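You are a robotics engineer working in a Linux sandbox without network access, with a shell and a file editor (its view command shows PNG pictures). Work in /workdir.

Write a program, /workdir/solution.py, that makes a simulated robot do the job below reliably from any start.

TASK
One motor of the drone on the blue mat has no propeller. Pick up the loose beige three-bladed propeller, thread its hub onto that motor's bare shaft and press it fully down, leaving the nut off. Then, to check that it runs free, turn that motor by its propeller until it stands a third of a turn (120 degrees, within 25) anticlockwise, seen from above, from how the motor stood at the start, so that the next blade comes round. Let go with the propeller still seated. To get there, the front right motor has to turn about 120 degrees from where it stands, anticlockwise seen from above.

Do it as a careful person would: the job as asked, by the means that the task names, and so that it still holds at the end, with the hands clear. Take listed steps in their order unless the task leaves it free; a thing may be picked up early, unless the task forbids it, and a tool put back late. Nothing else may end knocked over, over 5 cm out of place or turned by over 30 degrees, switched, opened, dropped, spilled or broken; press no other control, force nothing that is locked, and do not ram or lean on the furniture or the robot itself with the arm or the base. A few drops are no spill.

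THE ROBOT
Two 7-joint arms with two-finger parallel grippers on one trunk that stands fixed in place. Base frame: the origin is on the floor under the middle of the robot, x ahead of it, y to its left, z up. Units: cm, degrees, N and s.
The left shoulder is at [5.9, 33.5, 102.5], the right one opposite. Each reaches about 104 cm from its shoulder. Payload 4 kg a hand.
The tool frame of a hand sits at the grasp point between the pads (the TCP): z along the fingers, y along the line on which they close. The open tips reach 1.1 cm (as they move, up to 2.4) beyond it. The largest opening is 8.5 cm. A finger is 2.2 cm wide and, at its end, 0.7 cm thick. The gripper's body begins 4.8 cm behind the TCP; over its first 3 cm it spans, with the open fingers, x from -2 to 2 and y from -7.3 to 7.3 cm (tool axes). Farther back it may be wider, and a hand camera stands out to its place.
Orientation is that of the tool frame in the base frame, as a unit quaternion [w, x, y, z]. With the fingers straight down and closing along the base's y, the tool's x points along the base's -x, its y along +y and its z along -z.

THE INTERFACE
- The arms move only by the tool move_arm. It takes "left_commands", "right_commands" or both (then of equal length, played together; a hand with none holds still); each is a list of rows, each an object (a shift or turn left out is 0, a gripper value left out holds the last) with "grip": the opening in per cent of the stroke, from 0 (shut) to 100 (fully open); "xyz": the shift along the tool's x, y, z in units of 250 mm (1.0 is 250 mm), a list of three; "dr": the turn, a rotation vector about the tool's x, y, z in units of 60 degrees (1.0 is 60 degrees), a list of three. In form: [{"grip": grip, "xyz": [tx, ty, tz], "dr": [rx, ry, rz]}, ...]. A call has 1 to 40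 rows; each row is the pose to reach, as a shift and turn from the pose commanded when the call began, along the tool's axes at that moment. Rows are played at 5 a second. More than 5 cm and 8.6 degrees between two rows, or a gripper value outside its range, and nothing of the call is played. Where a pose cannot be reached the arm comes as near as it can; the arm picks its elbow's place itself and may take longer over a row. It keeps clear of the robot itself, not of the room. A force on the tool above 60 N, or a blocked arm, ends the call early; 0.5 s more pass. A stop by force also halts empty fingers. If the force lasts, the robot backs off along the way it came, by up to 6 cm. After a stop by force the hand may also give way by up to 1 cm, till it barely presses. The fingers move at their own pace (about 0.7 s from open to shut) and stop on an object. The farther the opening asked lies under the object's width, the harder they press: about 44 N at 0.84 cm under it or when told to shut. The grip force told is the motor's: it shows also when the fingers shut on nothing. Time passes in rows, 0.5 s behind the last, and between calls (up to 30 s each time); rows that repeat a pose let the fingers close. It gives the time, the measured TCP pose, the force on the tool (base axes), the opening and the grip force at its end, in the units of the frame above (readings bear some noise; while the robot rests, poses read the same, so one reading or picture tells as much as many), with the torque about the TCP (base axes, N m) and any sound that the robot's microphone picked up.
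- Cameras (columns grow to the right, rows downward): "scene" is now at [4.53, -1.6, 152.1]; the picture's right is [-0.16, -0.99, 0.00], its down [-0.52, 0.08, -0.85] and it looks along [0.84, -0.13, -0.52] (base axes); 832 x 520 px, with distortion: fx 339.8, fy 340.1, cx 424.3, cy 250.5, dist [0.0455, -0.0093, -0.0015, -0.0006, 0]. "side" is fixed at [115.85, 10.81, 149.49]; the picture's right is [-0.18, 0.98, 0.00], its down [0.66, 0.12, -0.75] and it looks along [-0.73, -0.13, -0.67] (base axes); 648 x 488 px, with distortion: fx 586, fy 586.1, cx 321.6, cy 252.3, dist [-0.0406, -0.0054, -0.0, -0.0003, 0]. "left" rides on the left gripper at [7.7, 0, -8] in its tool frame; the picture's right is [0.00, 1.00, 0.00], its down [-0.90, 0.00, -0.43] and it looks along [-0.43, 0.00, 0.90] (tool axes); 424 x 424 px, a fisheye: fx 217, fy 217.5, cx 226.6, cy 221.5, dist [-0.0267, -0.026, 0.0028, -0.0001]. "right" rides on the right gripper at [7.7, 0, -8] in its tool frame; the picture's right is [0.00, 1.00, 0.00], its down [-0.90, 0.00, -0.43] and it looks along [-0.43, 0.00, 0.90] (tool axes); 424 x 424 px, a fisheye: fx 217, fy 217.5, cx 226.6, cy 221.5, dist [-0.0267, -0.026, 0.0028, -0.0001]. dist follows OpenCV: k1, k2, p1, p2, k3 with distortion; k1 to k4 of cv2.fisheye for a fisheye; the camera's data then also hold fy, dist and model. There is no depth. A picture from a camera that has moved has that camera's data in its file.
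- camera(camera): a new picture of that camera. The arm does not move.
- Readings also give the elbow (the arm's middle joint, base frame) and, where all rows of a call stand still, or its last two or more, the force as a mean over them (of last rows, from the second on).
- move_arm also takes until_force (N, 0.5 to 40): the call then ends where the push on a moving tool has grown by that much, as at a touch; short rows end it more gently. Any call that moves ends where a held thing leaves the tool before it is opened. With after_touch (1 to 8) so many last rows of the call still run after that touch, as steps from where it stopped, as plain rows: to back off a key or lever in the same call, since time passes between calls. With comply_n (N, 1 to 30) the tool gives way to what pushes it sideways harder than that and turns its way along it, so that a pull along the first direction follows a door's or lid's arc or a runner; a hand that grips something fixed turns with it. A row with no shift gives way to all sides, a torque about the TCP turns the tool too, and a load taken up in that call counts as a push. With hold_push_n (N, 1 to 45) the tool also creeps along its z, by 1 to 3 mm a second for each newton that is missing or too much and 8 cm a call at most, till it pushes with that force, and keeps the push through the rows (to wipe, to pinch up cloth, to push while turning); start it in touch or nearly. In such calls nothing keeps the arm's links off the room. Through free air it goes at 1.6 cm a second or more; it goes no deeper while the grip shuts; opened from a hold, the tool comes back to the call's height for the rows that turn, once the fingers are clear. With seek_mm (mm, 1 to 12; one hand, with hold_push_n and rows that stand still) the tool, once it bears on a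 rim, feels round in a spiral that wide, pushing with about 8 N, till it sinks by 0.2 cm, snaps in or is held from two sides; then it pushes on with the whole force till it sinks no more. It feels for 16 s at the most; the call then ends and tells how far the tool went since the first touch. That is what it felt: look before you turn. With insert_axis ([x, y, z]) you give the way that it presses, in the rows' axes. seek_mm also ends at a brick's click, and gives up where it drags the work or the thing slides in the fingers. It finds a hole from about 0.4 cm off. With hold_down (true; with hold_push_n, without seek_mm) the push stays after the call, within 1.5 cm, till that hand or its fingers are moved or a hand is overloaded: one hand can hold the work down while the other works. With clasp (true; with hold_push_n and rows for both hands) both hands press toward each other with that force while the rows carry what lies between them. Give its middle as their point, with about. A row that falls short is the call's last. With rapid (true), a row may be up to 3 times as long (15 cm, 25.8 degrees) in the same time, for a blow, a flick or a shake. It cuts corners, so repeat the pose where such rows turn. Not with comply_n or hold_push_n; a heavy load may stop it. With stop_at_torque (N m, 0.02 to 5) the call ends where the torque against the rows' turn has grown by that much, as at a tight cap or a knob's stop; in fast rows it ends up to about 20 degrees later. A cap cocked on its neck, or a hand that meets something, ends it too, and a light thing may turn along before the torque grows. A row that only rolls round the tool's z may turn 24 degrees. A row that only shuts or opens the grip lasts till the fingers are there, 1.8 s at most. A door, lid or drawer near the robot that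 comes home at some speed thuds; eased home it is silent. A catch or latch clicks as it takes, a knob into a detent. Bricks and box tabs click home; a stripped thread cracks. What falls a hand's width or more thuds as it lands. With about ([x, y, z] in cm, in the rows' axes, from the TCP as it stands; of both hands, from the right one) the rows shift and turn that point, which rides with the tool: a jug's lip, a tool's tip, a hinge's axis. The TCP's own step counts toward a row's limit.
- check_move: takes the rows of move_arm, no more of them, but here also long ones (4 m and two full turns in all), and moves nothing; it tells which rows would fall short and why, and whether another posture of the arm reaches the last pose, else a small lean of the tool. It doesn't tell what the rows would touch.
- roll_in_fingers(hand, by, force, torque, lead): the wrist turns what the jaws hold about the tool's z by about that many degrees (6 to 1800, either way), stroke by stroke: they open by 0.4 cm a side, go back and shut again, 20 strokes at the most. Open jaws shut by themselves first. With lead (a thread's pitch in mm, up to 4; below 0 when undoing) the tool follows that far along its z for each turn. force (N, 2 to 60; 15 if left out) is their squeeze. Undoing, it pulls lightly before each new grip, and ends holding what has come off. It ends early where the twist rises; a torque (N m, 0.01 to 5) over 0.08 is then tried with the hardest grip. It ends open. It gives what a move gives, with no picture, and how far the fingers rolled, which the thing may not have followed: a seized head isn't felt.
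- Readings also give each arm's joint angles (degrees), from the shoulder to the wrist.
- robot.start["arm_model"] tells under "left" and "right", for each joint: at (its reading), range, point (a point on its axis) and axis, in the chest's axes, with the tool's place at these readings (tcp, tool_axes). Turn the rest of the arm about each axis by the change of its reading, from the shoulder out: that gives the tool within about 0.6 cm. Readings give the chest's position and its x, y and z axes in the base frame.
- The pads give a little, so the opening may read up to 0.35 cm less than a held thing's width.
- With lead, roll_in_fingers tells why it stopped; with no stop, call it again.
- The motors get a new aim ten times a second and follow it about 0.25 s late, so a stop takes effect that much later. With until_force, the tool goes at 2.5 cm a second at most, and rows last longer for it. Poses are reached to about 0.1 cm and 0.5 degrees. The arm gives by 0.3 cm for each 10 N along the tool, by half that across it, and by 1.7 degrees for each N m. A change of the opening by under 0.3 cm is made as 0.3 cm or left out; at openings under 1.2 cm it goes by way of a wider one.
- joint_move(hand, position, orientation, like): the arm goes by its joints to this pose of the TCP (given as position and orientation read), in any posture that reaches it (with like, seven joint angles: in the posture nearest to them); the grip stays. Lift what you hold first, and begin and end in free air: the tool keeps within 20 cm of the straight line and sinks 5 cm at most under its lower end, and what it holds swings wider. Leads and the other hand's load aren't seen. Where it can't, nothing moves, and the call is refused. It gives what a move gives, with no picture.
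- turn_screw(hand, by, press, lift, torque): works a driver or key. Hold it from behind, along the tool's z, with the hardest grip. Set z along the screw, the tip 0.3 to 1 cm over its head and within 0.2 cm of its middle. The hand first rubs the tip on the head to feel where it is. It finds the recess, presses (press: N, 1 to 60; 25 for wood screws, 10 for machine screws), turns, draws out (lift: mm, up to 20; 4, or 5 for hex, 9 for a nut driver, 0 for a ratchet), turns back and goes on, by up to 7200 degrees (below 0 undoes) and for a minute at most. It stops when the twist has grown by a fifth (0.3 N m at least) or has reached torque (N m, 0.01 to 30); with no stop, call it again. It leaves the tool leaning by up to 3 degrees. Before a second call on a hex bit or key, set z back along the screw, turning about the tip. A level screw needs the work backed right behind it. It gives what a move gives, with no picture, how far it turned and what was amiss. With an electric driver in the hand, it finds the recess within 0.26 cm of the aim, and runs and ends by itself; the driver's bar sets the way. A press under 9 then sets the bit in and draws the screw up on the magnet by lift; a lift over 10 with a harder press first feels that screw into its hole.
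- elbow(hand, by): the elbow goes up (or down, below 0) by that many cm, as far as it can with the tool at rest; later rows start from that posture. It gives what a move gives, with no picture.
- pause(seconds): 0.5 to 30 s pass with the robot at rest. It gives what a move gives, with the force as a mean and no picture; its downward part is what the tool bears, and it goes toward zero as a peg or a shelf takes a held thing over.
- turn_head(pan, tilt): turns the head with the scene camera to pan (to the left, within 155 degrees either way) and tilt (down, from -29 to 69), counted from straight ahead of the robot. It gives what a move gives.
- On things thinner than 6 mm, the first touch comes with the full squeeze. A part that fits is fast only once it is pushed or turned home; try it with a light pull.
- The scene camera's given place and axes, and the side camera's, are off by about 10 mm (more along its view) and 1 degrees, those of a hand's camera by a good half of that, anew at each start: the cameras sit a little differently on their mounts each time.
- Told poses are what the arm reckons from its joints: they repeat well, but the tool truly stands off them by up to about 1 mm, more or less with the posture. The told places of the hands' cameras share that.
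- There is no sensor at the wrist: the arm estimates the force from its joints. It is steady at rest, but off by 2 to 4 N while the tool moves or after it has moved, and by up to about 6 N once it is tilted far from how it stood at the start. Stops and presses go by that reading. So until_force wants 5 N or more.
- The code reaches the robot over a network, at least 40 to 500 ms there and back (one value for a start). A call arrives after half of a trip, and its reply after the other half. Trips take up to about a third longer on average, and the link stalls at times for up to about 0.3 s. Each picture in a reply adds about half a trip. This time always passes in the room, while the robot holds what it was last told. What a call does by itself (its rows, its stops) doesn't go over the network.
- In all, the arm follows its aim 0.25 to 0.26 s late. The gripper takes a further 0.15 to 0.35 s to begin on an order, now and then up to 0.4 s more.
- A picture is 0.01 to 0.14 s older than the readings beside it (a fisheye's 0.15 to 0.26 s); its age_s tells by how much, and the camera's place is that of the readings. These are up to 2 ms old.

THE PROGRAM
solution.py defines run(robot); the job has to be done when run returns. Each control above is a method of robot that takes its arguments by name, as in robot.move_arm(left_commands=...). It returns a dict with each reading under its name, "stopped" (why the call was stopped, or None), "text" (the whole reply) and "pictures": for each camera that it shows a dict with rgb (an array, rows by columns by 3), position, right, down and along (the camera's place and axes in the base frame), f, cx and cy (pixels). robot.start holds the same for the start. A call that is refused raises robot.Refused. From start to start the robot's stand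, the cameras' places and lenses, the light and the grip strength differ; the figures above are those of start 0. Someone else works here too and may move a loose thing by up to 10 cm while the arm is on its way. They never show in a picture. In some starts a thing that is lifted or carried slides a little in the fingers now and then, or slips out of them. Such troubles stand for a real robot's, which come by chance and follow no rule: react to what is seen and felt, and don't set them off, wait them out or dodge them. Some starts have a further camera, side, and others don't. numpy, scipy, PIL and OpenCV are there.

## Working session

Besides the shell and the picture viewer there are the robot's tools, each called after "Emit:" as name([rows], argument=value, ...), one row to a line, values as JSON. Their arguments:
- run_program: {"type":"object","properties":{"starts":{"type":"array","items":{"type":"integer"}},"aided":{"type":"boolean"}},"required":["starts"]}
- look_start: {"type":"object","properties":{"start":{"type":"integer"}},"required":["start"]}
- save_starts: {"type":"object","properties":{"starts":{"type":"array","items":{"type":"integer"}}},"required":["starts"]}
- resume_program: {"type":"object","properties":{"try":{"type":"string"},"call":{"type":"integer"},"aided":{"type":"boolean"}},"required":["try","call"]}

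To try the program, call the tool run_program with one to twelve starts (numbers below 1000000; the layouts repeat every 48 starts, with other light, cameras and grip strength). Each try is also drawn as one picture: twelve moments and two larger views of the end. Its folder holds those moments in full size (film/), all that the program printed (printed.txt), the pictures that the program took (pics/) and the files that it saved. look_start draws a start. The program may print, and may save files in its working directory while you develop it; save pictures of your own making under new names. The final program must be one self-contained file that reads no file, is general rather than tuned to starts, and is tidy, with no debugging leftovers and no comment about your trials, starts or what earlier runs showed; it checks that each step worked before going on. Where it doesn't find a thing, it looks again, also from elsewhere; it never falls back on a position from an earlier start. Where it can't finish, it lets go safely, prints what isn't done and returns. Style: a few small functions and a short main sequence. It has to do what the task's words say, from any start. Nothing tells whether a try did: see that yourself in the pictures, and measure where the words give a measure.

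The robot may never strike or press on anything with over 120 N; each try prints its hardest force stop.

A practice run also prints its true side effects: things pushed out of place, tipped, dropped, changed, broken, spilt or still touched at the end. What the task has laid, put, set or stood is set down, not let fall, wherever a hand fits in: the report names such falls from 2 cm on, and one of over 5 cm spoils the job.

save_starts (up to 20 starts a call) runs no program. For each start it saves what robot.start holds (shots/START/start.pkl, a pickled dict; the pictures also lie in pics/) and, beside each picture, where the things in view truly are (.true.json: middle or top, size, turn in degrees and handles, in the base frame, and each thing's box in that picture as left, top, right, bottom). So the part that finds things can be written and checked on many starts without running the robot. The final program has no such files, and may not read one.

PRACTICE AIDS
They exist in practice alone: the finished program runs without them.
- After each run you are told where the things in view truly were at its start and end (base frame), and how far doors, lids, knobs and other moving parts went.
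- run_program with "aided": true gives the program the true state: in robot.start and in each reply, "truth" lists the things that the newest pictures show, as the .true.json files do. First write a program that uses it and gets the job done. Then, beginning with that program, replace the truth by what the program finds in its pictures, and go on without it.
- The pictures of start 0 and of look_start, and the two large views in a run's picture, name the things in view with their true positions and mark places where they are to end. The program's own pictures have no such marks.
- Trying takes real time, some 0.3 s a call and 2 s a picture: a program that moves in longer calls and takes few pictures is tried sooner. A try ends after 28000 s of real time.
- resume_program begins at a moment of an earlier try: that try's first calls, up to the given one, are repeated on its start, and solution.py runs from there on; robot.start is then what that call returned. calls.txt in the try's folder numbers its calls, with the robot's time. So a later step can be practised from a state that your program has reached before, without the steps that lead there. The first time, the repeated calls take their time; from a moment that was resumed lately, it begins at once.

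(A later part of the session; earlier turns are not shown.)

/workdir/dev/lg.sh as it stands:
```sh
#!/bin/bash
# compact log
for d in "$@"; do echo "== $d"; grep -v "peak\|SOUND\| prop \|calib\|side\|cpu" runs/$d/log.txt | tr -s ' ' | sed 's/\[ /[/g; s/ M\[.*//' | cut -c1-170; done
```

Emit:
run_program(starts=[26,28,29], aided=true)

```text
start 26: the program ran to its end; ended at 470 s after 322 calls; force stops 0; side effects: none; picture: runs/030_start26/film.png
truly, at the start (base frame, cm): front right motor middle [80.3, -3.0, 83.1], turned to -0.0 degrees (shut 0.0, open 360.0); propeller middle [67.3, 9.5, 80.4], turned -90.0 degrees; printed camera mount middle [74.5, 17.0, 81.2], turned -90.0 degrees
truly, at the end (base frame, cm): front right motor middle [80.4, -2.8, 83.1], turned to -186.3 degrees (shut 0.0, open 360.0); propeller middle [77.8, -3.8, 81.2], turned 4.0 degrees; front battery strap middle [89.1, -12.2, 86.5], turned to -0.1 degrees (shut -12.0, open 35.0); propeller nut middle [79.7, -20.9, 84.8], turned -91.0 degrees; racing drone middle [86.8, -12.1, 85.3], turned 116.0 degrees; propeller middle [79.5, -22.3, 84.2], turned -91.0 degrees; front left motor middle [79.7, -20.9, 83.1], turned to 0.0 degrees (shut 0.0, open 360.0); rear battery strap middle [91.7, -11.6, 86.5], turned to 0.1 degrees (shut -12.0, open 35.0); propeller nut middle [94.0, -3.3, 84.9], turned -91.0 degrees; propeller middle [94.8, -2.6, 84.2], turned -91.0 degrees; silicone work mat middle [89.8, -12.5, 80.8], turned -90.0 degrees; rear right motor middle [94.0, -3.3, 83.1], turned to 0.0 degrees (shut 0.0, open 360.0); propeller nut middle [93.3, -21.4, 84.9], turned -91.0 degrees; propeller middle [92.6, -20.5, 84.2], turned -91.0 degrees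; rear left motor middle [93.3, -21.4, 83.1], turned to 0.0 degrees (shut 0.0, open 360.0); solder reel middle [84.5, 17.0, 84.3], turned to -0.0 degrees (shut 0.0, open 360.0)
truly, parts that move: front right motor turns from 0 (shut) to 360 (open) degrees: -0 at the start, -198.2 to 36 on the way, -186.3 at the end; front left motor turns from 0 (shut) to 360 (open) degrees: -0 at the start, -0 to -0 on the way, 0 at the end; front battery strap turns from -12 (shut) to 35 (open) degrees: -0 at the start, -0.1 to -0 on the way, -0.1 at the end; solder reel turns from 0 (shut) to 360 (open) degrees: -0 at the start, -0 to -0 on the way, -0 at the end; rear battery strap turns from -12 (shut) to 35 (open) degrees: 0 at the start, -0.1 to 0.1 on the way, 0.1 at the end; rear right motor turns from 0 (shut) to 360 (open) degrees: -0 at the start, -0 to -0 on the way, 0 at the end; rear left motor turns from 0 (shut) to 360 (open) degrees: -0 at the start, -0 to -0 on the way, 0 at the end; inner screw box lid turns from 0 (shut) to 150 (open) degrees: -0 at the start, -0 to -0 on the way, -0 at the end
Not done: threading the propeller, pressing it down, turning the motor (gave up).

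start 28: the program ran to its end; ended at 372 s after 247 calls; force stops 0; side effects: none; picture: runs/030_start28/film.png
truly, at the start (base frame, cm): front right motor middle [75.3, -13.0, 83.1], turned to -0.0 degrees (shut 0.0, open 360.0); propeller middle [62.3, -0.5, 80.4], turned -90.0 degrees
truly, at the end (base frame, cm): front right motor middle [75.3, -13.0, 83.1], turned to -0.0 degrees (shut 0.0, open 360.0); propeller middle [57.9, -1.2, 80.4], turned -11.0 degrees; printed camera mount middle [69.5, 7.0, 81.2], turned -90.0 degrees; circuit board middle [70.0, 14.0, 80.6], turned -90.0 degrees; solder reel middle [79.5, 7.0, 84.3], turned to -0.0 degrees (shut 0.0, open 360.0); solder dispenser middle [78.6, 7.0, 82.9], turned -90.0 degrees; circuit board middle [70.0, 19.0, 80.6], turned -82.0 degrees; racing drone middle [81.8, -22.2, 85.3], turned 116.0 degrees; front battery strap middle [84.1, -22.3, 86.5], turned to -0.0 degrees (shut -12.0, open 35.0); propeller nut middle [74.8, -31.1, 84.8], turned -90.0 degrees; propeller middle [74.6, -32.5, 84.2], turned -90.0 degrees; propeller middle [89.7, -12.6, 84.2], turned -90.0 degrees; front left motor middle [74.8, -31.1, 83.1], turned to -0.0 degrees (shut 0.0, open 360.0); rear right motor middle [88.9, -13.4, 83.1], turned to -0.0 degrees (shut 0.0, open 360.0); rear battery strap middle [86.7, -21.7, 86.5], turned to 0.0 degrees (shut -12.0, open 35.0); board holder middle [89.5, 7.5, 81.3], turned -90.0 degrees
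truly, parts that move: front right motor turns from 0 (shut) to 360 (open) degrees: -0 at the start, -0 to -0 on the way, -0 at the end; front left motor turns from 0 (shut) to 360 (open) degrees: -0 at the start, -0 to -0 on the way, -0 at the end; front battery strap turns from -12 (shut) to 35 (open) degrees: -0 at the start, -0 to -0 on the way, -0 at the end; rear battery strap turns from -12 (shut) to 35 (open) degrees: 0 at the start, 0 to 0 on the way, 0 at the end; solder reel turns from 0 (shut) to 360 (open) degrees: -0 at the start, -0 to -0 on the way, -0 at the end; rear right motor turns from 0 (shut) to 360 (open) degrees: -0 at the start, -0 to -0 on the way, -0 at the end; rear left motor turns from 0 (shut) to 360 (open) degrees: -0 at the start, -0 to -0 on the way, -0 at the end; inner screw box lid turns from 0 (shut) to 150 (open) degrees: -0 at the start, -0 to -0 on the way, -0 at the end
Not done: threading the propeller, pressing it down, turning the motor (gave up).

start 29: the program ran to its end; ended at 403 s after 247 calls; force stops 0; side effects: none; picture: runs/030_start29/film.png
truly, at the start (base frame, cm): front right motor middle [75.3, -8.0, 83.1], turned to -0.0 degrees (shut 0.0, open 360.0); propeller middle [62.3, 4.5, 80.4], turned -90.0 degrees; brass insert middle [69.5, 12.0, 82.2], slid to 0.0 (shut 0.0, open 0.5); printed camera mount middle [69.5, 12.0, 81.2], turned -90.0 degrees; circuit board middle [70.0, 19.0, 80.6], turned -90.0 degrees; circuit board middle [70.0, 24.0, 80.6], turned -82.0 degrees; propeller nut middle [74.8, -26.1, 84.8], turned -90.0 degrees; propeller middle [74.6, -27.4, 84.2], turned -90.0 degrees; solder reel middle [79.5, 12.0, 84.3], turned to -0.0 degrees (shut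 0.0, open 360.0); front left motor middle [74.8, -26.1, 83.1], turned to -0.0 degrees (shut 0.0, open 360.0)
truly, at the end (base frame, cm): front right motor middle [75.0, -8.8, 83.1], turned to -39.9 degrees (shut 0.0, open 360.0); front battery strap middle [84.2, -17.8, 86.5], turned to -0.1 degrees (shut -12.0, open 35.0); rear battery strap middle [86.7, -17.1, 86.5], turned to 0.0 degrees (shut -12.0, open 35.0); propeller nut middle [75.1, -26.9, 84.8], turned -88.0 degrees; racing drone middle [81.9, -17.8, 85.3], turned 118.0 degrees; propeller middle [75.0, -28.3, 84.2], turned -88.0 degrees; front left motor middle [75.1, -26.9, 83.1], turned to -0.0 degrees (shut 0.0, open 360.0); propeller middle [89.5, -8.0, 84.2], turned -88.0 degrees; rear right motor middle [88.6, -8.7, 83.1], turned to -0.0 degrees (shut 0.0, open 360.0); silicone work mat middle [84.8, -17.5, 80.8], turned -90.0 degrees; propeller middle [88.0, -26.0, 84.2], turned -88.0 degrees; rear left motor middle [88.7, -26.8, 83.1], turned to -0.0 degrees (shut 0.0, open 360.0); propeller middle [62.0, 4.2, 80.4], turned -104.0 degrees; solder reel middle [79.5, 12.0, 84.3], turned to -0.0 degrees (shut 0.0, open 360.0); brass insert middle [69.5, 12.0, 82.2], slid to 0.0 (shut 0.0, open 0.5); inner screw box lid middle [97.9, -6.5, 81.2], turned to -0.0 degrees (shut 0.0, open 150.0)
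truly, parts that move: front right motor turns from 0 (shut) to 360 (open) degrees: -0 at the start, -39.9 to -0 on the way, -39.9 at the end; brass insert slides from 0 (shut) to 5 (open) mm: 0 at the start, 0 to 0 on the way, 0 at the end; solder reel turns from 0 (shut) to 360 (open) degrees: -0 at the start, -0 to -0 on the way, -0 at the end; front left motor turns from 0 (shut) to 360 (open) degrees: -0 at the start, -0 to -0 on the way, -0 at the end; front battery strap turns from -12 (shut) to 35 (open) degrees: -0 at the start, -0.1 to -0 on the way, -0.1 at the end; rear battery strap turns from -12 (shut) to 35 (open) degrees: 0 at the start, 0 to 0 on the way, 0 at the end; rear right motor turns from 0 (shut) to 360 (open) degrees: -0 at the start, -0 to -0 on the way, -0 at the end; rear left motor turns from 0 (shut) to 360 (open) degrees: -0 at the start, -0 to -0 on the way, -0 at the end
Not done: threading the propeller, pressing it down, turning the motor (the bare motor was not found).
```

```bash
cd /workdir; dev/lg.sh $(cd runs; ls -d 030*) | grep "==\|DROP\|FLIP\|blade\|pinched\|STOP\|SHORT\|gripped\|close\|UNF" | sed 's/ght hand)://; s/the commanded pose is now the measured one//; s/touch F.*/touch/' | head -70
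```

```text
== 030_start26
51s#15 close 52.03 0.87 59.14 [66.22 9.64 80.29 2.49 -0.65 0.19] | T [67.3, 9.5, 80.4] y-90.0 t2
67s#15 blade [-14.27 12.85 -2.94] 0.68 [-15.66 10.19 -2.97] [-0. -0. -1.] [-0.01 -0. 1.12] touch
70s#15 pinched 0.7 [0.07 0.06 1.77] 
87s#15 FLIPPED 
102s#20 close 53.93 1.1 54.6 [62.18 10.2 80.05 41.8 0.7 0.14] | T [60.6, 10.3, 80.4] y-103.0 t180
118s#20 blade [-18.31 13.41 -3.18] 0.71 [-17.7 10.48 -3.17] [0. -0. -1.] [0.04 0.07 1.3 ] touch
121s#20 pinched 0.83 [0. -0.05 1.72] 
123s#20 STOP  the held thing left the tool;  [62.52 8.32 88.03] 
144s#25 close 54.08 1.11 55.42 [63.61 10.92 80.02 32.29 0.43 0.48] | T [62.1, 11.2, 80.4] y-112.0 t180
160s#25 blade [-16.88 14.14 -3.21] 0.65 [-16.76 11.14 -3.22] [0. -0. -1.] [-0. -0.04 1.36] touch
163s#25 pinched 0.83 [0.03 -0.03 1.77] 
196s#30 close 50.15 0.88 53.38 [62.35 8.13 80.29 -46.64 -0.17 0.37] | T [62.8, 9.4, 80.4] y-19.0 t0
207s#30 gripped 1.25 [-0.05 0.05 0.05] 
218s#31 DROPPED 1 [-2.46 -1.14 3.5 ] | T [77.6, -3.6, 81.2] y9.0 t11
246s#40 close 42.6 0.9 43.36 [77.75 -5.05 81.32 -19.09 -10.26 -1.44] | T [77.6, -3.6, 81.2] y9.0 t11
256s#40 gripped 0.0 [-0.08 0.19 0.47] 
286s#49 close 41.64 0.89 45.07 [77.77 -5.09 81.37 -20.16 -10.44 -1.02] | T [77.7, -3.6, 81.2] y8.0 t10
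297s#49 gripped 0.0 [-0.05 0.06 0.44] 
326s#58 close 42.47 0.9 46.47 [77.79 -5.09 81.29 -21.23 -10.32 -1.56] | T [77.7, -3.6, 81.2] y7.0 t10
336s#58 blade [-2.7 -1.87 -1.95] 10.44 [-5.03 -3.76 -2.15] [-0. 0.02 -1. ] [-0.22 0.19 10.66] None 
339s#58 pinched 0.0 [-0.31 0.16 10.82] 
372s#67 close 40.42 0.89 44.0 [77.82 -5.13 81.24 -21.36 -8.94 -1.26] | T [77.7, -3.6, 81.2] y7.0 t10
381s#67 gripped 0.0 [-0.13 0.14 0.55] 
410s#76 close 40.92 0.89 45.12 [77.81 -5.21 81.18 -23.48 -9.52 -1.1 ] | T [77.8, -3.8, 81.2] y4.0 t9
420s#76 gripped 0.0 [-0.26 0.14 1.16] 
449s#85 close 41.39 0.9 47.48 [77.86 -5.25 81.23 -24.07 -9.19 -1.44] | T [77.8, -3.8, 81.2] y4.0 t9
460s#85 blade [-2.63 -2.03 -2. ] 9.3 [-5.06 -3.8 -2.18] [-0. 0.02 -1. ] [-0.2 0.27 10.84] None 
462s#85 pinched 0.0 [-0.21 0.22 10.92] 
469s#85 UNFINISHED the propeller did not go onto the shaft 
== 030_start28
54s#15 close 40.66 0.86 42.5 [61. -0.29 80.42 2.85 -1.3 0.18] | T [62.3, -0.5, 80.4] y-90.0 t2
71s#15 blade [-14.31 12.71 -3.2 ] 1.31 [-15.68 10.04 -3.25] [-0. -0. -1.] [0.04 0.04 0.99] touch
73s#15 pinched 0.84 [-0.12 0.04 1.48] 
91s#15 FLIPPED 
108s#20 close 43.35 1.1 41.86 [57.1 0.24 80.14 42.74 0.67 0.4 ] | T [55.7, 0.4, 80.4] y-102.0 t180
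125s#20 blade [-18.21 13.24 -3.49] 0.78 [-17.55 10.31 -3.49] [0. -0. -1.] [0.04 0.02 1.24] touch
127s#20 pinched 0.72 [0.08 -0.03 1.78] 
158s#22 SHORT [57.43 0.64 87.43] [57.37 -2.23 93.35] [80.8 87.1 124.8 94.2 92.9 -89.6 -175.2] 
159s#23 SHORT [55.76 -5.12 87.43] [57.13 -2.67 92.62] [80.4 89. 126.1 95.5 91.5 -91. -175. ] | T [57.9, -1.2, 80.4] y-11.0 t0
160s#24 SHORT [56.59 -2.24 85.43] [57.08 -2.61 92.45] [81.4 87.8 124. 95.6 92.8 -88.8 -175. ] | T [57.9, -1.2, 80.4] y-11.0 t0
160s#25 close 39.24 0.93 38.24 [57.6 -2.45 80.7 -38.02 -1.09 -0.2 ] | T [57.9, -1.2, 80.4] y-11.0 t0
174s#25 gripped 0.0 [-0.56 -0.14 8.72] 
186s#27 SHORT [57.42 0.67 87.48] [57.33 -2.27 93.33] [80.8 87. 124.6 93.8 93.4 -89.6 -175.4] 
187s#28 SHORT [55.75 -5.09 87.48] [57.08 -2.66 92.51] [81.6 87.1 123.1 95.2 93.9 -88. -175.3] | T [57.9, -1.2, 80.4] y-11.0 t0
188s#29 SHORT [56.58 -2.21 85.48] [56.98 -2.75 91.34] [81. 90. 124.9 96.7 90.9 -89.9 -175.1] | T [57.9, -1.2, 80.4] y-11.0 t0
188s#30 close 41.68 0.92 40.98 [57.57 -2.49 80.71 -38.02 -0.3 0.38] | T [57.9, -1.2, 80.4] y-11.0 t0
198s#30 gripped 0.0 [-0.8 0.09 8.54] 
211s#32 SHORT [57.43 0.66 87.39] [57.35 -2.28 93.33] [80.9 87.2 124.7 94.3 92.9 -89.5 -175.3] 
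212s#33 SHORT [55.76 -5.1 87.39] [57.1 -2.72 92.46] [80.4 89.4 126.3 95.7 91.3 -91.2 -175.2] | T [57.9, -1.2, 80.4] y-11.0 t0
213s#34 SHORT [56.59 -2.22 85.39] [57.09 -2.72 92.25] [81.5 87.9 123.8 95.9 92.8 -88.5 -175.1] | T [57.9, -1.2, 80.4] y-11.0 t0
213s#35 close 43.24 0.92 46.15 [57.57 -2.48 80.68 -38.03 -0.69 -0.48] | T [57.9, -1.2, 80.4] y-11.0 t0
224s#35 gripped 0.0 [-0.57 -0.26 9.19] 
237s#37 SHORT [57.43 0.69 87.43] [57.36 -2.21 93.29] [81.2 86.5 123.9 94.3 93.3 -88.7 -175. ] 
238s#38 SHORT [55.76 -5.07 87.43] [57.19 -2.6 92.55] [80.3 89.1 126.1 95.4 91.2 -91.1 -175. ] | T [57.9, -1.2, 80.4] y-11.0 t0
239s#39 SHORT [56.59 -2.19 85.43] [57.09 -2.51 92.45] [81.5 87.6 123.8 95.6 92.8 -88.7 -175. ] | T [57.9, -1.2, 80.4] y-11.0 t0
239s#40 close 40.69 0.93 40.64 [57.6 -2.47 80.78 -38.04 -0.06 0.56] | T [57.9, -1.2, 80.4] y-11.0 t0
254s#40 gripped 0.0 [-0.33 -0.31 8.68] 
266s#42 SHORT [57.44 0.71 87.23] [57.35 -2.16 93.36] [79.9 88.7 127. 93.9 91.5 -91.9 -175.3] 
267s#43 SHORT [55.77 -5.06 87.23] [57.12 -2.47 92.61] [80.3 89.4 126.5 95.1 91.3 -91.4 -175.3] | T [57.9, -1.2, 80.4] y-11.0 t0
268s#44 SHORT [56.6 -2.18 85.23] [57.03 -2.41 92.4 ] [81.5 88. 124.1 95.3 92.9 -88.9 -175.3] | T [57.9, -1.2, 80.4] y-11.0 t0
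268s#45 close 41.24 0.93 45.56 [57.57 -2.46 80.67 -38.03 -1.05 -0.65] | T [57.9, -1.2, 80.4] y-11.0 t0
281s#45 gripped 0.0 [-0.47 -0.2 8.79] 
294s#47 SHORT [57.44 0.67 87.48] [57.35 -2.22 93.39] [81.2 86.5 124. 94.2 93.4 -88.8 -175.3] 
295s#48 SHORT [55.78 -5.09 87.48] [57.1 -2.54 92.47] [82. 86.5 122.3 95.1 94.4 -87.1 -175.4] | T [57.9, -1.2, 80.4] y-11.0 t0
296s#49 SHORT [56.61 -2.21 85.48] [57.08 -2.52 92.33] [81.2 88.3 124.5 95.2 92.6 -89.5 -175.5] | T [57.9, -1.2, 80.4] y-11.0 t0
296s#50 close 41.85 0.92 42.6 [57.53 -2.43 80.71 -38.02 -0.36 0.04] | T [57.9, -1.2, 80.4] y-11.0 t0
309s#50 gripped 0.0 [-0.37 -0.28 8.57] 
322s#52 SHORT [57.43 0.66 87.49] [57.4 -2.26 93.26] [81.5 86.4 123.4 94.5 93.7 -87.9 -175.1] 
323s#53 SHORT [55.77 -5.1 87.49] [57.1 -2.53 92.45] [81.9 87.2 123. 95.2 93.9 -87.6 -175.4] | T [57.9, -1.2, 80.4] y-11.0 t0
```

```bash
cd /workdir; grep -v "SOUND\| prop " runs/030_start29/log.txt | tr -s ' ' | sed 's/\[ /[/g; s/touch F.*/touch/' | cut -c1-150 | sed -n '/DROPPED/,$p' | grep -v "peak.* 80\.[0-9]* [0-9]*\. *\]" | head -50
```

```text
122s#21 DROPPED 1 [0.21 0.4 2.8 ] | T [74.5, -6.6, 83.9] y-103.0 t42 M[75.3, -8.0] 0.0
122s#21 set down 0.0 [75.47 -7.71 90.4 ] 
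132s#23 peak [73.85 -6.36 84.25 110. ] 0.6 | T [74.5, -6.6, 83.9] y-103.0 t42 M[75.3, -8.0] 0.0
132s#23 peak [79.65 -6.96 84.25 55. ] 0.34 
132s#23 peak [81.65 -14.56 84.25 75. ] 0.31 
132s#23 on motor 34.47 [-1.72 1.87 -0.51] [101.73 19.01 -38.33] 0.31 84.31 
136s#25 peak [73.45 -6.36 84.25 110. ] 0.64 | T [74.5, -6.6, 83.9] y-103.0 t42 M[75.3, -8.0] 0.0
136s#25 peak [79.65 -6.96 84.25 55. ] 0.35 
136s#25 peak [81.65 -14.56 84.25 75. ] 0.34 
136s#25 on motor 37.77 [-1.72 1.83 -0.57] [101.73 19. -38.59] 0.22 27.69 
152s#31 peak [73.85 -6.36 82.45 110. ] 0.62 | T [74.5, -6.6, 83.9] y-103.0 t42 M[75.3, -8.0] 0.0
152s#31 peak [71.85 -0.76 82.45 45. ] 0.33 
152s#31 peak [70.05 -11.56 82.45 55. ] 0.32 
152s#31 fallen 49.73 [-1.6 1.97 -0.56] [-11.61 -38.78 3.21] 38.89 [50, 16, 18] 
169s#31 blade [-1.73 1.91 -0.5 ] 42.0 [-3.31 -0.4 -1.58] [-0.08 0.14 -0.99] [0.3 -0.33 3.03] touch
171s#31 pinched 0.0 [0.29 -0.34 3.03] 
175s#31 set down 0.0 [72.42 -7.85 88.45] 
198s#37 peak [73.85 -6.36 82.45 110. ] 0.65 | T [74.6, -6.5, 83.8] y-103.0 t42 M[75.3, -8.0] -1.0
198s#37 peak [71.45 -0.36 82.45 50. ] 0.33 
198s#37 peak [70.05 -11.56 82.45 55. ] 0.32 
198s#37 fallen 49.83 [-1.57 2.04 -0.63] [-11.32 -38.75 3.5 ] 38.88 [50, 16, 18] 
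215s#37 blade [-1.7 1.96 -0.47] 41.45 [-3.27 -0.37 -1.54] [-0.09 0.15 -0.99] [0.3 -0.43 3. ] touch
218s#37 pinched 0.0 [0.31 -0.45 3. ] 
221s#37 set down 0.0 [72.47 -7.98 87.19] 
244s#43 peak [73.85 -6.36 82.45 110. ] 0.66 | T [74.7, -6.4, 83.8] y-101.0 t42 M[75.3, -8.0] -2.4
244s#43 peak [70.05 -11.76 82.45 55. ] 0.33 
244s#43 peak [71.45 -0.36 82.45 50. ] 0.33 
244s#43 fallen 49.9 [-1.51 2.01 -0.56] [-8.65 -40.11 2.86] 40.2 [50, 19, 16] 
261s#43 blade [-1.48 2.1 -0.65] 41.58 [-2.99 -0.27 -1.71] [-0.07 0.11 -0.99] [0.31 -0.27 3.17] touch
264s#43 pinched 0.0 [0.31 -0.29 3.16] 
267s#43 set down 0.0 [72.75 -7.73 87.15] 
292s#49 peak [73.45 -4.76 82.45 115. ] 0.83 | T [75.1, -4.8, 81.1] y-97.0 t0 M[75.3, -8.0] -3.7
292s#49 peak [79.85 -5.16 82.45 55. ] 0.35 
292s#49 fallen 49.8 [-1.2 3.5 -2.54] [-3.97 0.82 -0.68] 1.07 [50, 17] 
302s#52 close 33.42 0.9 39.11 [73.82 -4.61 80.93 -4.23 -0.02 0.69] | T [75.1, -4.8, 81.1] y-97.0 t0 M[75.3, -8.0] -3.7
308s#52 touch [0.51 0.21 0.49] 81.43 touch
312s#52 gripped 0.0 [-0.09 0.03 0.7 ] 
312s#52 set down 0.0 [73.73 -4.58 81.64] 
333s#58 peak [73.45 -4.76 82.45 115. ] 0.85 | T [75.1, -4.8, 81.1] y-97.0 t0 M[75.0, -8.8] -39.9
333s#58 peak [79.85 -5.16 82.45 55. ] 0.37 
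333s#58 fallen 50.0 [-1.33 3.75 -2.77] [-6.12 -3.93 -1.68] 4.27 [50, 17] 
343s#61 close 34.43 0.9 40.42 [73.83 -4.62 80.99 -4.31 -0.34 0.33] | T [75.1, -4.8, 81.1] y-97.0 t0 M[75.0, -8.8] -39.9
350s#61 touch [0.49 0.18 -0.43] 80.57 touch
356s#61 gripped 1.23 [-0.09 0.03 -0.26] 
361s#63 motor 0.14 [75.55 -7.95 83.59 0.23] | T [74.8, -4.7, 87.1] y-104.0 t2 M[75.0, -8.8] -39.9
375s#63 set down 1.2 [61. 4.64 80.17] 
400s#71 UNFINISHED the bare motor was not found | T [62.0, 4.2, 80.4] y-104.0 t1 M[75.0, -8.8] -39.9
403s#71 cpu 36 elbow y 7.2 -41.6 
```

```bash
cd /workdir; cat -n dev/main.py | sed -n 1,380p
```

```text
     1	"""Thread the loose propeller onto the drone's bare motor, press it home and turn it a third of a turn.
     2	
     3	The right hand does the work. It leans forward so that its camera looks straight down on the
     4	fingertips. Lengths are in cm and angles in degrees, in the base frame.
     5	"""
     6	import itertools
     7	
     8	import cv2
     9	import numpy as np
    10	from scipy.ndimage import map_coordinates
    11	from scipy.optimize import differential_evolution, least_squares, minimize
    12	from scipy.spatial.transform import Rotation
    13	
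    14	UP = np.array([0, 0, 1.0])
    15	SHOULDER = np.array([5.9, -33.5, 102.5])
    16	TIP = np.array([-1.1, 0, 2.35])  # lower corner of the shut fingertips, in the tool frame
    17	MOUNT = np.array([[0, 1, 0], [-.903, 0, -.43], [-.43, 0, .903]])  # camera axes from tool axes
    18	TILT = 35  # lean of the hand at which its camera is straight over the fingertips
    19	CLEAR = 13.0  # height over the bench at which the fingertips pass over the drone
    20	BELL = 3.0  # top of the motor's bell over the bench
    21	ON_TIP, SEATED = 2.3, 0.8  # the hub over the bell: resting on the shaft's end, and home
    22	FLATS = 22  # the hand's heading from a blade's at which the pads lie flat on the hub
    23	TWIST = 25  # slope of a blade across its width
    24	GOAL = 120
    25	
    26	
    27	class Unfinished(Exception):
    28	    """A step that could not be done."""
    29	
    30	
    31	# ---------------------------------------------------------------- geometry
    32	
    33	def heading(angle):
    34	    angle = np.radians(angle)
    35	    return np.stack([np.cos(angle), np.sin(angle), 0 * angle], -1)
    36	
    37	
    38	def bearing(vector):
    39	    return np.degrees(np.arctan2(vector[1], vector[0]))
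    40	
    41	
    42	def wrap(angle, period):
    43	    return (angle + period / 2) % period - period / 2
    44	
    45	
    46	def turned(yaw, pitch=0, roll=0):
    47	    return Rotation.from_euler('ZYX', [yaw, pitch, roll], degrees=True).as_matrix()
    48	
    49	
    50	def angles(frame):
    51	    return Rotation.from_matrix(frame).as_euler('ZYX', degrees=True)
    52	
    53	
    54	def slant(pose):
    55	    return np.degrees(np.arccos(turned(*pose[3:])[2, 2]))
    56	
    57	
    58	def apart(a, b):
    59	    return np.linalg.norm(a[:2] - b[:2])
    60	
    61	
    62	def lean(yaw, tilt=TILT, roll=0):
    63	    """Tool axes with the fingers leaning from straight down towards yaw, the camera ahead."""
    64	    return turned(yaw, -tilt, 180) @ turned(roll)
    65	
    66	
    67	def propeller_outline():
    68	    """Points on the propeller's edge, and the outward normals there."""
    69	    def blade_edge(across, height):
    70	        r, stations = np.linspace(.9, 6.3, 28), [.9, 1.3, 2.2, 3, 4, 5, 6.3]
    71	        return np.c_[r, np.interp(r, stations, across), np.interp(r, stations, height)]
    72	
    73	    right = blade_edge([-.31, -.48, -.71, -.69, -.56, -.38, -.16], [-.26, -.3, -.36, -.3, -.2, -.09, .02])
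    74	    left = blade_edge([.35, .49, .68, .74, .72, .67, .52], [.22, .29, .31, .32, .28, .25, .21])
    75	    hub, bore = heading(np.arange(30, 91, 10)), heading(np.arange(0, 120, 15))
    76	    points = np.vstack([right, left, [[6.52, y, .11] for y in (0, .1, .2, .3)], .675 * hub, .22 * bore])
    77	    normals = np.vstack([[[0, -1, 0]] * 28, [[0, 1, 0]] * 28, [[1, 0, 0]] * 4, hub, -bore])
    78	    return [np.vstack([a @ turned(k).T for k in (0, 120, 240)]) for a in (points, normals)]
    79	
    80	
    81	def bell_pattern():
    82	    """Points on top of a bare motor, and how bright they are: a rim and six pairs of spokes."""
    83	    x, y = np.mgrid[-1.3:1.31:.05, -1.3:1.31:.05].reshape(2, -1)
    84	    r = np.hypot(x, y)
    85	    across = abs(r * np.sin(wrap(np.arctan2(y, x), np.pi / 3)))
    86	    bright = np.exp(-(np.minimum(abs(across - .215), abs(r - 1.27)) / .11) ** 2)
    87	    keep = (r > .5) & (r < 1.3)
    88	    return np.c_[x, y, 0 * x][keep], bright[keep]
    89	
    90	
    91	EDGE, OUTWARD = propeller_outline()
    92	AHEAD = (abs(EDGE[:, 1]) < .45) | (EDGE[:, 0] > 2.2)  # the part of it that the fingers never hide
    93	RIBS = np.array([[turned(k) @ [r, .02 * r + beside, 0] for k in (0, 120, 240) for r in np.linspace(1, 6.2, 12)]
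    94	                 for beside in (0, -1.1, 1.1)])  # along the middle of each blade, and to both sides of it
    95	SPOKES, SHINE = bell_pattern()
    96	
    97	
    98	# ---------------------------------------------------------------- the robot
    99	
   100	class View:
   101	    """A fisheye picture, with layers that bring out the propeller, bare metal and the mat."""
   102	
   103	    def __init__(self, picture, correction):
   104	        self.picture = picture
   105	        rgb = picture['rgb'].astype(np.float32)
   106	        self.pale = cv2.GaussianBlur(rgb[..., :2].min(2), (0, 0), .7)
   107	        self.metal = cv2.GaussianBlur(np.log(rgb.min(2) + 10), (0, 0), .5)
   108	        self.grey = 255 * (rgb.mean(2) / 255) ** .6
   109	        self.blue = np.float32((rgb[..., 2] > 1.4 * rgb[..., 0] + 20) & (rgb[..., 1] > rgb[..., 0]))
   110	        self.focal = np.array([picture['f'], picture['fy']])
   111	        self.centre = np.array([picture['cx'], picture['cy']])
   112	        self.place(correction)
   113	
   114	    def place(self, correction):
   115	        axes = np.column_stack([self.picture[k] for k in ('right', 'down', 'along')])
   116	        self.origin = self.picture['position'] + axes @ MOUNT @ correction[:3]
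   117	        self.axes = axes @ Rotation.from_rotvec(correction[3:]).as_matrix()
   118	
   119	    def stretch(self, angle):
   120	        return np.polyval([*self.picture['dist'][3::-1], 1], angle ** 2)
   121	
   122	    def pixels(self, points):
   123	        local = (points - self.origin) @ self.axes
   124	        r = np.linalg.norm(local[..., :2], axis=-1, keepdims=True) + 1e-9
   125	        angle = np.minimum(np.arctan2(r, local[..., 2:]), 1.3)
   126	        return self.centre + self.focal * local[..., :2] * angle * self.stretch(angle) / r
   127	
   128	    def rays(self, pixels):
   129	        flat = (pixels - self.centre) / self.focal
   130	        angle = r = np.linalg.norm(flat, axis=-1, keepdims=True) + 1e-9
   131	        for _ in range(8):
   132	            angle = r / self.stretch(angle)
   133	        return np.c_[flat * np.sin(angle) / r, np.cos(angle)] @ self.axes.T
   134	
   135	    def sample(self, layer, points):
   136	        pixels = self.pixels(points)
   137	        return map_coordinates(layer, [pixels[..., 1], pixels[..., 0]], order=1)
   138	
   139	
   140	class Hand:
   141	    """One arm, steered by the lower corner of its fingertips."""
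   142	
   143	    def __init__(self, robot, side):
   144	        self.robot, self.side, self.correction, self.snaps = robot, side, np.zeros(6), 0
   145	        self.read(robot.start)
   146	
   147	    def read(self, reply):
   148	        w, x, y, z = reply[self.side + '_orientation']
   149	        self.axes = Rotation.from_quat([x, y, z, w]).as_matrix()
   150	        self.tcp = np.array(reply[self.side + '_position'])
   151	        self.tip = self.tcp + self.axes @ TIP
   152	        self.width, self.stopped = reply[self.side + '_width'], reply['stopped']
   153	        self.squeezing = reply[self.side + '_finger_force'] > 5
   154	        self.snaps += 'snap' in reply['text']
   155	
   156	    def row(self, tip, axes):
   157	        return {'xyz': list(self.axes.T @ (tip - axes @ TIP - self.tcp) / 25),
   158	                'dr': list(Rotation.from_matrix(self.axes.T @ axes).as_rotvec(degrees=True) / 60)}
   159	
   160	    def reaches(self, spot, axes):
   161	        rows = [self.row(spot + axes @ TIP + rise * UP, axes) for rise in (2, -1)]
   162	        return 'fall short' not in self.robot.check_move(**{self.side + '_commands': rows})['text']
   163	
   164	    def follow(self, poses, grip=None, **stops):
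   165	        """Play a list of (tip, axes), until something stops it."""
   166	        for first in range(0, len(poses), 40):
   167	            rows = [self.row(*pose) | ({} if grip is None else {'grip': grip}) for pose in poses[first:first + 40]]
   168	            self.read(self.robot.move_arm(**{self.side + '_commands': rows}, **stops))
   169	            if self.stopped or np.linalg.norm(self.tip - poses[first + len(rows) - 1][0]) > 1.2:
   170	                break
   171	
   172	    def go(self, tip, axes=None, grip=None, step=3.0, rest=2, **stops):
   173	        way = np.asarray(tip) - self.tip
   174	        turn = Rotation.from_matrix(np.eye(3) if axes is None else self.axes.T @ axes).as_rotvec()
   175	        count = int(max(np.linalg.norm(way) / step, np.degrees(np.linalg.norm(turn)) / 7)) + 1
   176	        poses = [(self.tip + k * way, self.axes @ Rotation.from_rotvec(k * turn).as_matrix())
   177	                 for k in np.arange(1, count + 1) / count]
   178	        self.follow(poses + poses[-1:] * rest, grip, **stops)
   179	
   180	    def shift(self, way, **options):
   181	        self.go(self.tip + way, **options)
   182	
   183	    def rise(self, height):
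   184	        if self.tip[2] < height - .2:
   185	            self.shift((height - self.tip[2]) * UP, step=1.5, rest=0)
   186	
   187	    def grip(self, opening):
   188	        self.shift(0 * UP, grip=opening)
   189	
   190	    def look(self, tip=None, axes=None):
   191	        if tip is not None:
   192	            self.go(tip, axes)
   193	        return View(self.robot.camera(camera=self.side)['pictures'][self.side], self.correction)
   194	
   195	    def holds_hub(self):
   196	        return 1.0 < self.width < 1.55
   197	
   198	
   199	class Motor:
   200	    """The middle of the bare motor's top, and how far it has turned since it was first seen."""
   201	
   202	    def __init__(self, pose):
   203	        self.top, self.spokes, self.turn, self.lost = pose[:3], pose[3], 0.0, False
   204	
   205	    def note(self, pose, expected=0.0):
   206	        """Take in a new sighting. The spokes repeat, so the turn nearest to the expected one is counted."""
   207	        if apart(pose, self.top) < 3:
   208	            expected += wrap(pose[3] - self.spokes - expected, 60)
   209	        self.top, self.spokes, self.turn, self.lost = pose[:3], pose[3], self.turn + expected, False
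   210	
   211	
   212	def facing(point):
   213	    """The hand's easiest heading at a point."""
   214	    return bearing(point[:3] - SHOULDER) - 8
   215	
   216	
   217	# ---------------------------------------------------------------- seeing
   218	
   219	def grid(centre, half, cell):
   220	    """Points of a level square; rows run along x and columns along y."""
   221	    steps = np.arange(-round(half / cell), round(half / cell) + 1) * cell
   222	    return centre + np.dstack([*np.meshgrid(steps, steps, indexing='ij'), np.zeros((len(steps),) * 2)])
   223	
   224	
   225	def shared_features(views, centre):
   226	    """For each pair of views, the pixels at which both show the same details near centre."""
   227	    cell, found, pairs = .1, [], []
   228	    plane = grid(centre, 24, cell)
   229	    for view in views:
   230	        keys, marks = cv2.SIFT_create(contrastThreshold=.015).detectAndCompute(
   231	            np.uint8(view.sample(view.grey, plane)), None)
   232	        if len(keys) > 10:
   233	            pixels = view.pixels(plane[0, 0] + cell * np.array([[k.pt[1], k.pt[0], 0] for k in keys]))
   234	            keep = np.linalg.norm(pixels - view.centre, axis=1) < 185
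   235	            found.append((view, pixels[keep], marks[keep]))
   236	    for (a, pixels_a, marks_a), (b, pixels_b, marks_b) in itertools.combinations(found, 2):
   237	        good = [m[0] for m in cv2.BFMatcher().knnMatch(marks_a, marks_b, k=2)
   238	                if len(m) == 2 and m[0].distance < .7 * m[1].distance]
   239	        if len(good) > 5:
   240	            pairs.append((a, pixels_a[[m.queryIdx for m in good]], b, pixels_b[[m.trainIdx for m in good]]))
   241	    return pairs
   242	
   243	
   244	def crossing(a, pixels_a, b, pixels_b):
   245	    """By how many pixels matched rays miss each other, and at what height they pass."""
   246	    ray_a, ray_b, base = a.rays(pixels_a), b.rays(pixels_b), b.origin - a.origin
   247	    normal = np.cross(ray_a, ray_b)
   248	    miss = a.focal[0] * normal @ base / np.linalg.norm(np.c_[np.cross(base, ray_a), np.cross(base, ray_b)], axis=1)
   249	    depth = (np.cross(base, ray_b) * normal).sum(1) / (normal ** 2).sum(1)
   250	    return miss, a.origin[2] + depth * ray_a[:, 2]
   251	
   252	
   253	def bench_height(pairs):
   254	    miss, height = np.hstack([crossing(*pair) for pair in pairs])
   255	    return np.median(height[abs(miss) < 3])
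   256	
   257	
   258	def calibrate(views, pairs):
   259	    """The error of the camera's mount that makes matched rays meet."""
   260	    def misses(correction):
   261	        for view in views:
   262	            view.place(correction)
   263	        return np.hstack([crossing(*pair)[0] for pair in pairs])
   264	
   265	    correction = np.zeros(6)
   266	    for scale in (2, .4):
   267	        correction = least_squares(misses, correction, loss='cauchy', f_scale=scale).x
   268	    return correction, np.median(abs(misses(correction)))
   269	
   270	
   271	def likeness(image, points, values, turns, cell):
   272	    """Correlation of a plan image with a pattern, for each of the given turns of it."""
   273	    half, scores = int(abs(points).max() * 1.1 / cell) + 1, []
   274	    for turn in turns:
   275	        total, count = np.zeros((2, 2 * half + 1, 2 * half + 1), np.float32)
   276	        cells = tuple(np.int32(np.round((points @ turned(turn).T)[:, :2].T / cell)) + half)
   277	        np.add.at(total, cells, values)
   278	        np.add.at(count, cells, 1)
   279	        score = cv2.matchTemplate(np.pad(image, half), total / np.maximum(count, 1),
   280	                                  cv2.TM_CCOEFF_NORMED, mask=np.float32(count > 0))
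   281	        scores.append(cv2.dilate(np.where(abs(score) < .999, score, 0), np.ones((3, 3))))
   282	    return np.array(scores)
   283	
   284	
   285	def peaks(scores, plane, turns, count, least):
   286	    """The best few separate matches, as (x, y, z, turn)."""
   287	    best, found = scores.max(0), []
   288	    while len(found) < count and best.max() > least:
   289	        cell = np.unravel_index(best.argmax(), best.shape)
   290	        found.append(np.r_[plane[cell], turns[scores[:, cell[0], cell[1]].argmax()]])
   291	        log('peak', found[-1], best.max())
   292	        best[np.linalg.norm(plane - plane[cell], axis=2) < 3] = -1
   293	    return found
   294	
   295	
   296	def climb(score, pose, steps):
   297	    """Raise score(pose) by varying the entries that have a step; returns the score and the pose."""
   298	    moves = np.diag(steps)[np.nonzero(steps)]
   299	    simplex = np.vstack([np.zeros(len(moves)), np.eye(len(moves))])
   300	    best = minimize(lambda x: -score(pose + x @ moves), simplex[0], method='Nelder-Mead',
   301	                    options={'initial_simplex': simplex, 'xatol': .01, 'fatol': .01})
   302	    return -best.fun, pose + best.x @ moves
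   303	
   304	
   305	def fit_propeller(views, guesses, steps, part=slice(None), gaps=(.25, .08)):
   306	    """Contrast across the outline, and the pose (x, y, z, yaw, pitch, roll) where it is highest."""
   307	    def contrast(pose):
   308	        sides = (EDGE + np.multiply.outer([-gap, gap], OUTWARD))[:, part] @ turned(*pose[3:]).T + pose[:3]
   309	        return np.mean([np.subtract(*view.sample(view.pale, sides)) for view in views])
   310	
   311	    fits = []
   312	    for pose in guesses:
   313	        for gap in gaps:
   314	            score, pose = climb(contrast, pose, steps)
   315	        fits.append((score, pose))
   316	    return max(fits, key=lambda fit: fit[0])
   317	
   318	
   319	def search_propeller(views, place):
   320	    """Contrast of the blades with their flanks, and the pose in any attitude over place where it is highest."""
   321	    def cost(poses):
   322	        frames = Rotation.from_euler('ZYX', poses[3:].T, degrees=True).as_matrix()
   323	        points = np.einsum('nij,spj->snpi', frames, RIBS) + poses[:3].T[:, None]
   324	        seen = np.array([view.sample(view.pale, points) for view in views])
   325	        return -np.clip(seen[:, 0] - seen[:, 1:].max(1), -10, 50).mean((0, 2))
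   326	
   327	    bounds = [*zip(place - [2.5, 2.5, 1], place + [2.5, 2.5, 6]), (-70, 70), (-60, 60), (-60, 60)]
   328	    fits = [differential_evolution(cost, bounds, maxiter=80, popsize=40, recombination=.9, seed=seed,
   329	                                   polish=False, updating='deferred', vectorized=True) for seed in range(3)]
   330	    return max(((-fit.fun, fit.x) for fit in fits), key=lambda fit: fit[0])
   331	
   332	
   333	def spoke_match(view, pose, cover=None):
   334	    """Correlation with a motor's top at (x, y, z, turn), leaving out what a propeller at cover hides."""
   335	    points = SPOKES @ turned(pose[3]).T + pose[:3]
   336	    shown = np.ones(len(points), bool)
   337	    if cover is not None:
   338	        above = points + (view.origin - points) * SEATED / (view.origin[2] - pose[2]) - cover[:3]
   339	        r, side = np.linalg.norm(above[:, :2], axis=1), np.radians(wrap(bearing(above.T) - cover[3], 120))
   340	        shown = (r > .8) & (abs(r * np.sin(side)) > .5) & (np.linalg.norm(SPOKES, axis=1) < 1.12)
   341	    return np.corrcoef(view.sample(view.metal, points[shown]) + 1e-6 * SHINE[shown], SHINE[shown])[0, 1]
   342	
   343	
   344	def fit_motor(views, place, steps=(.1, .1, .2, 4), cover=None):
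   345	    """The best match with a motor's top near place, and its pose."""
   346	    def match(pose):
   347	        return np.mean([spoke_match(view, pose, cover) for view in views])
   348	
   349	    return max((climb(match, np.r_[place, turn], steps) for turn in range(0, 60, 10)), key=lambda fit: fit[0])
   350	
   351	
   352	def mat_area(view, plane):
   353	    """Which cells of the plane are blue, and which lie within the outline of the large blue patches."""
   354	    blue = np.uint8(view.sample(view.blue, plane) > .5)
   355	    patches = cv2.findContours(cv2.morphologyEx(blue, cv2.MORPH_OPEN, np.ones((5, 5))),
   356	                               cv2.RETR_EXTERNAL, cv2.CHAIN_APPROX_SIMPLE)[0]
   357	    cell = plane[1, 0, 0] - plane[0, 0, 0]
   358	    large = [patch for patch in patches if cv2.contourArea(patch) * cell ** 2 > 40]
   359	    inside = np.zeros_like(blue)
   360	    if large:
   361	        cv2.fillConvexPoly(inside, cv2.convexHull(np.vstack(large)), 1)
   362	    return blue > 0, inside > 0
   363	
   364	
   365	def spot_motor(views, centre):
   366	    """The likeliest places of a bare motor: spokes on the mat, with no blades hiding the mat round them."""
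   367	    cell, turns, scores = .1, np.arange(0, 60, 10), []
   368	    plane = grid(centre + BELL * UP, 22, cell)
   369	    ring = np.float32(abs(np.linalg.norm(grid(0 * UP, 5.5, cell), axis=2) - 4.15) < 1.35)
   370	    for view in views:
   371	        blue, inside = mat_area(view, plane)
   372	        hidden, whole = (cv2.filter2D(np.float32(cells), -1, ring) for cells in (inside & ~blue, inside))
   373	        bare = inside & (cv2.blur(np.float32(blue), (15, 15)) < .2) & (hidden < .13 * whole)
   374	        scores.append(bare * likeness(view.sample(view.metal, plane), SPOKES, SHINE, turns, cell))
   375	    return peaks(np.sort(scores, axis=0)[-3:].mean(0), plane, turns, 2, .15)
   376	
   377	
   378	def spot_propeller(views, centre, half):
   379	    """The likeliest poses of a propeller that lies at the height of centre."""
   380	    cell, turns = .2, np.arange(0, 120, 5)
```

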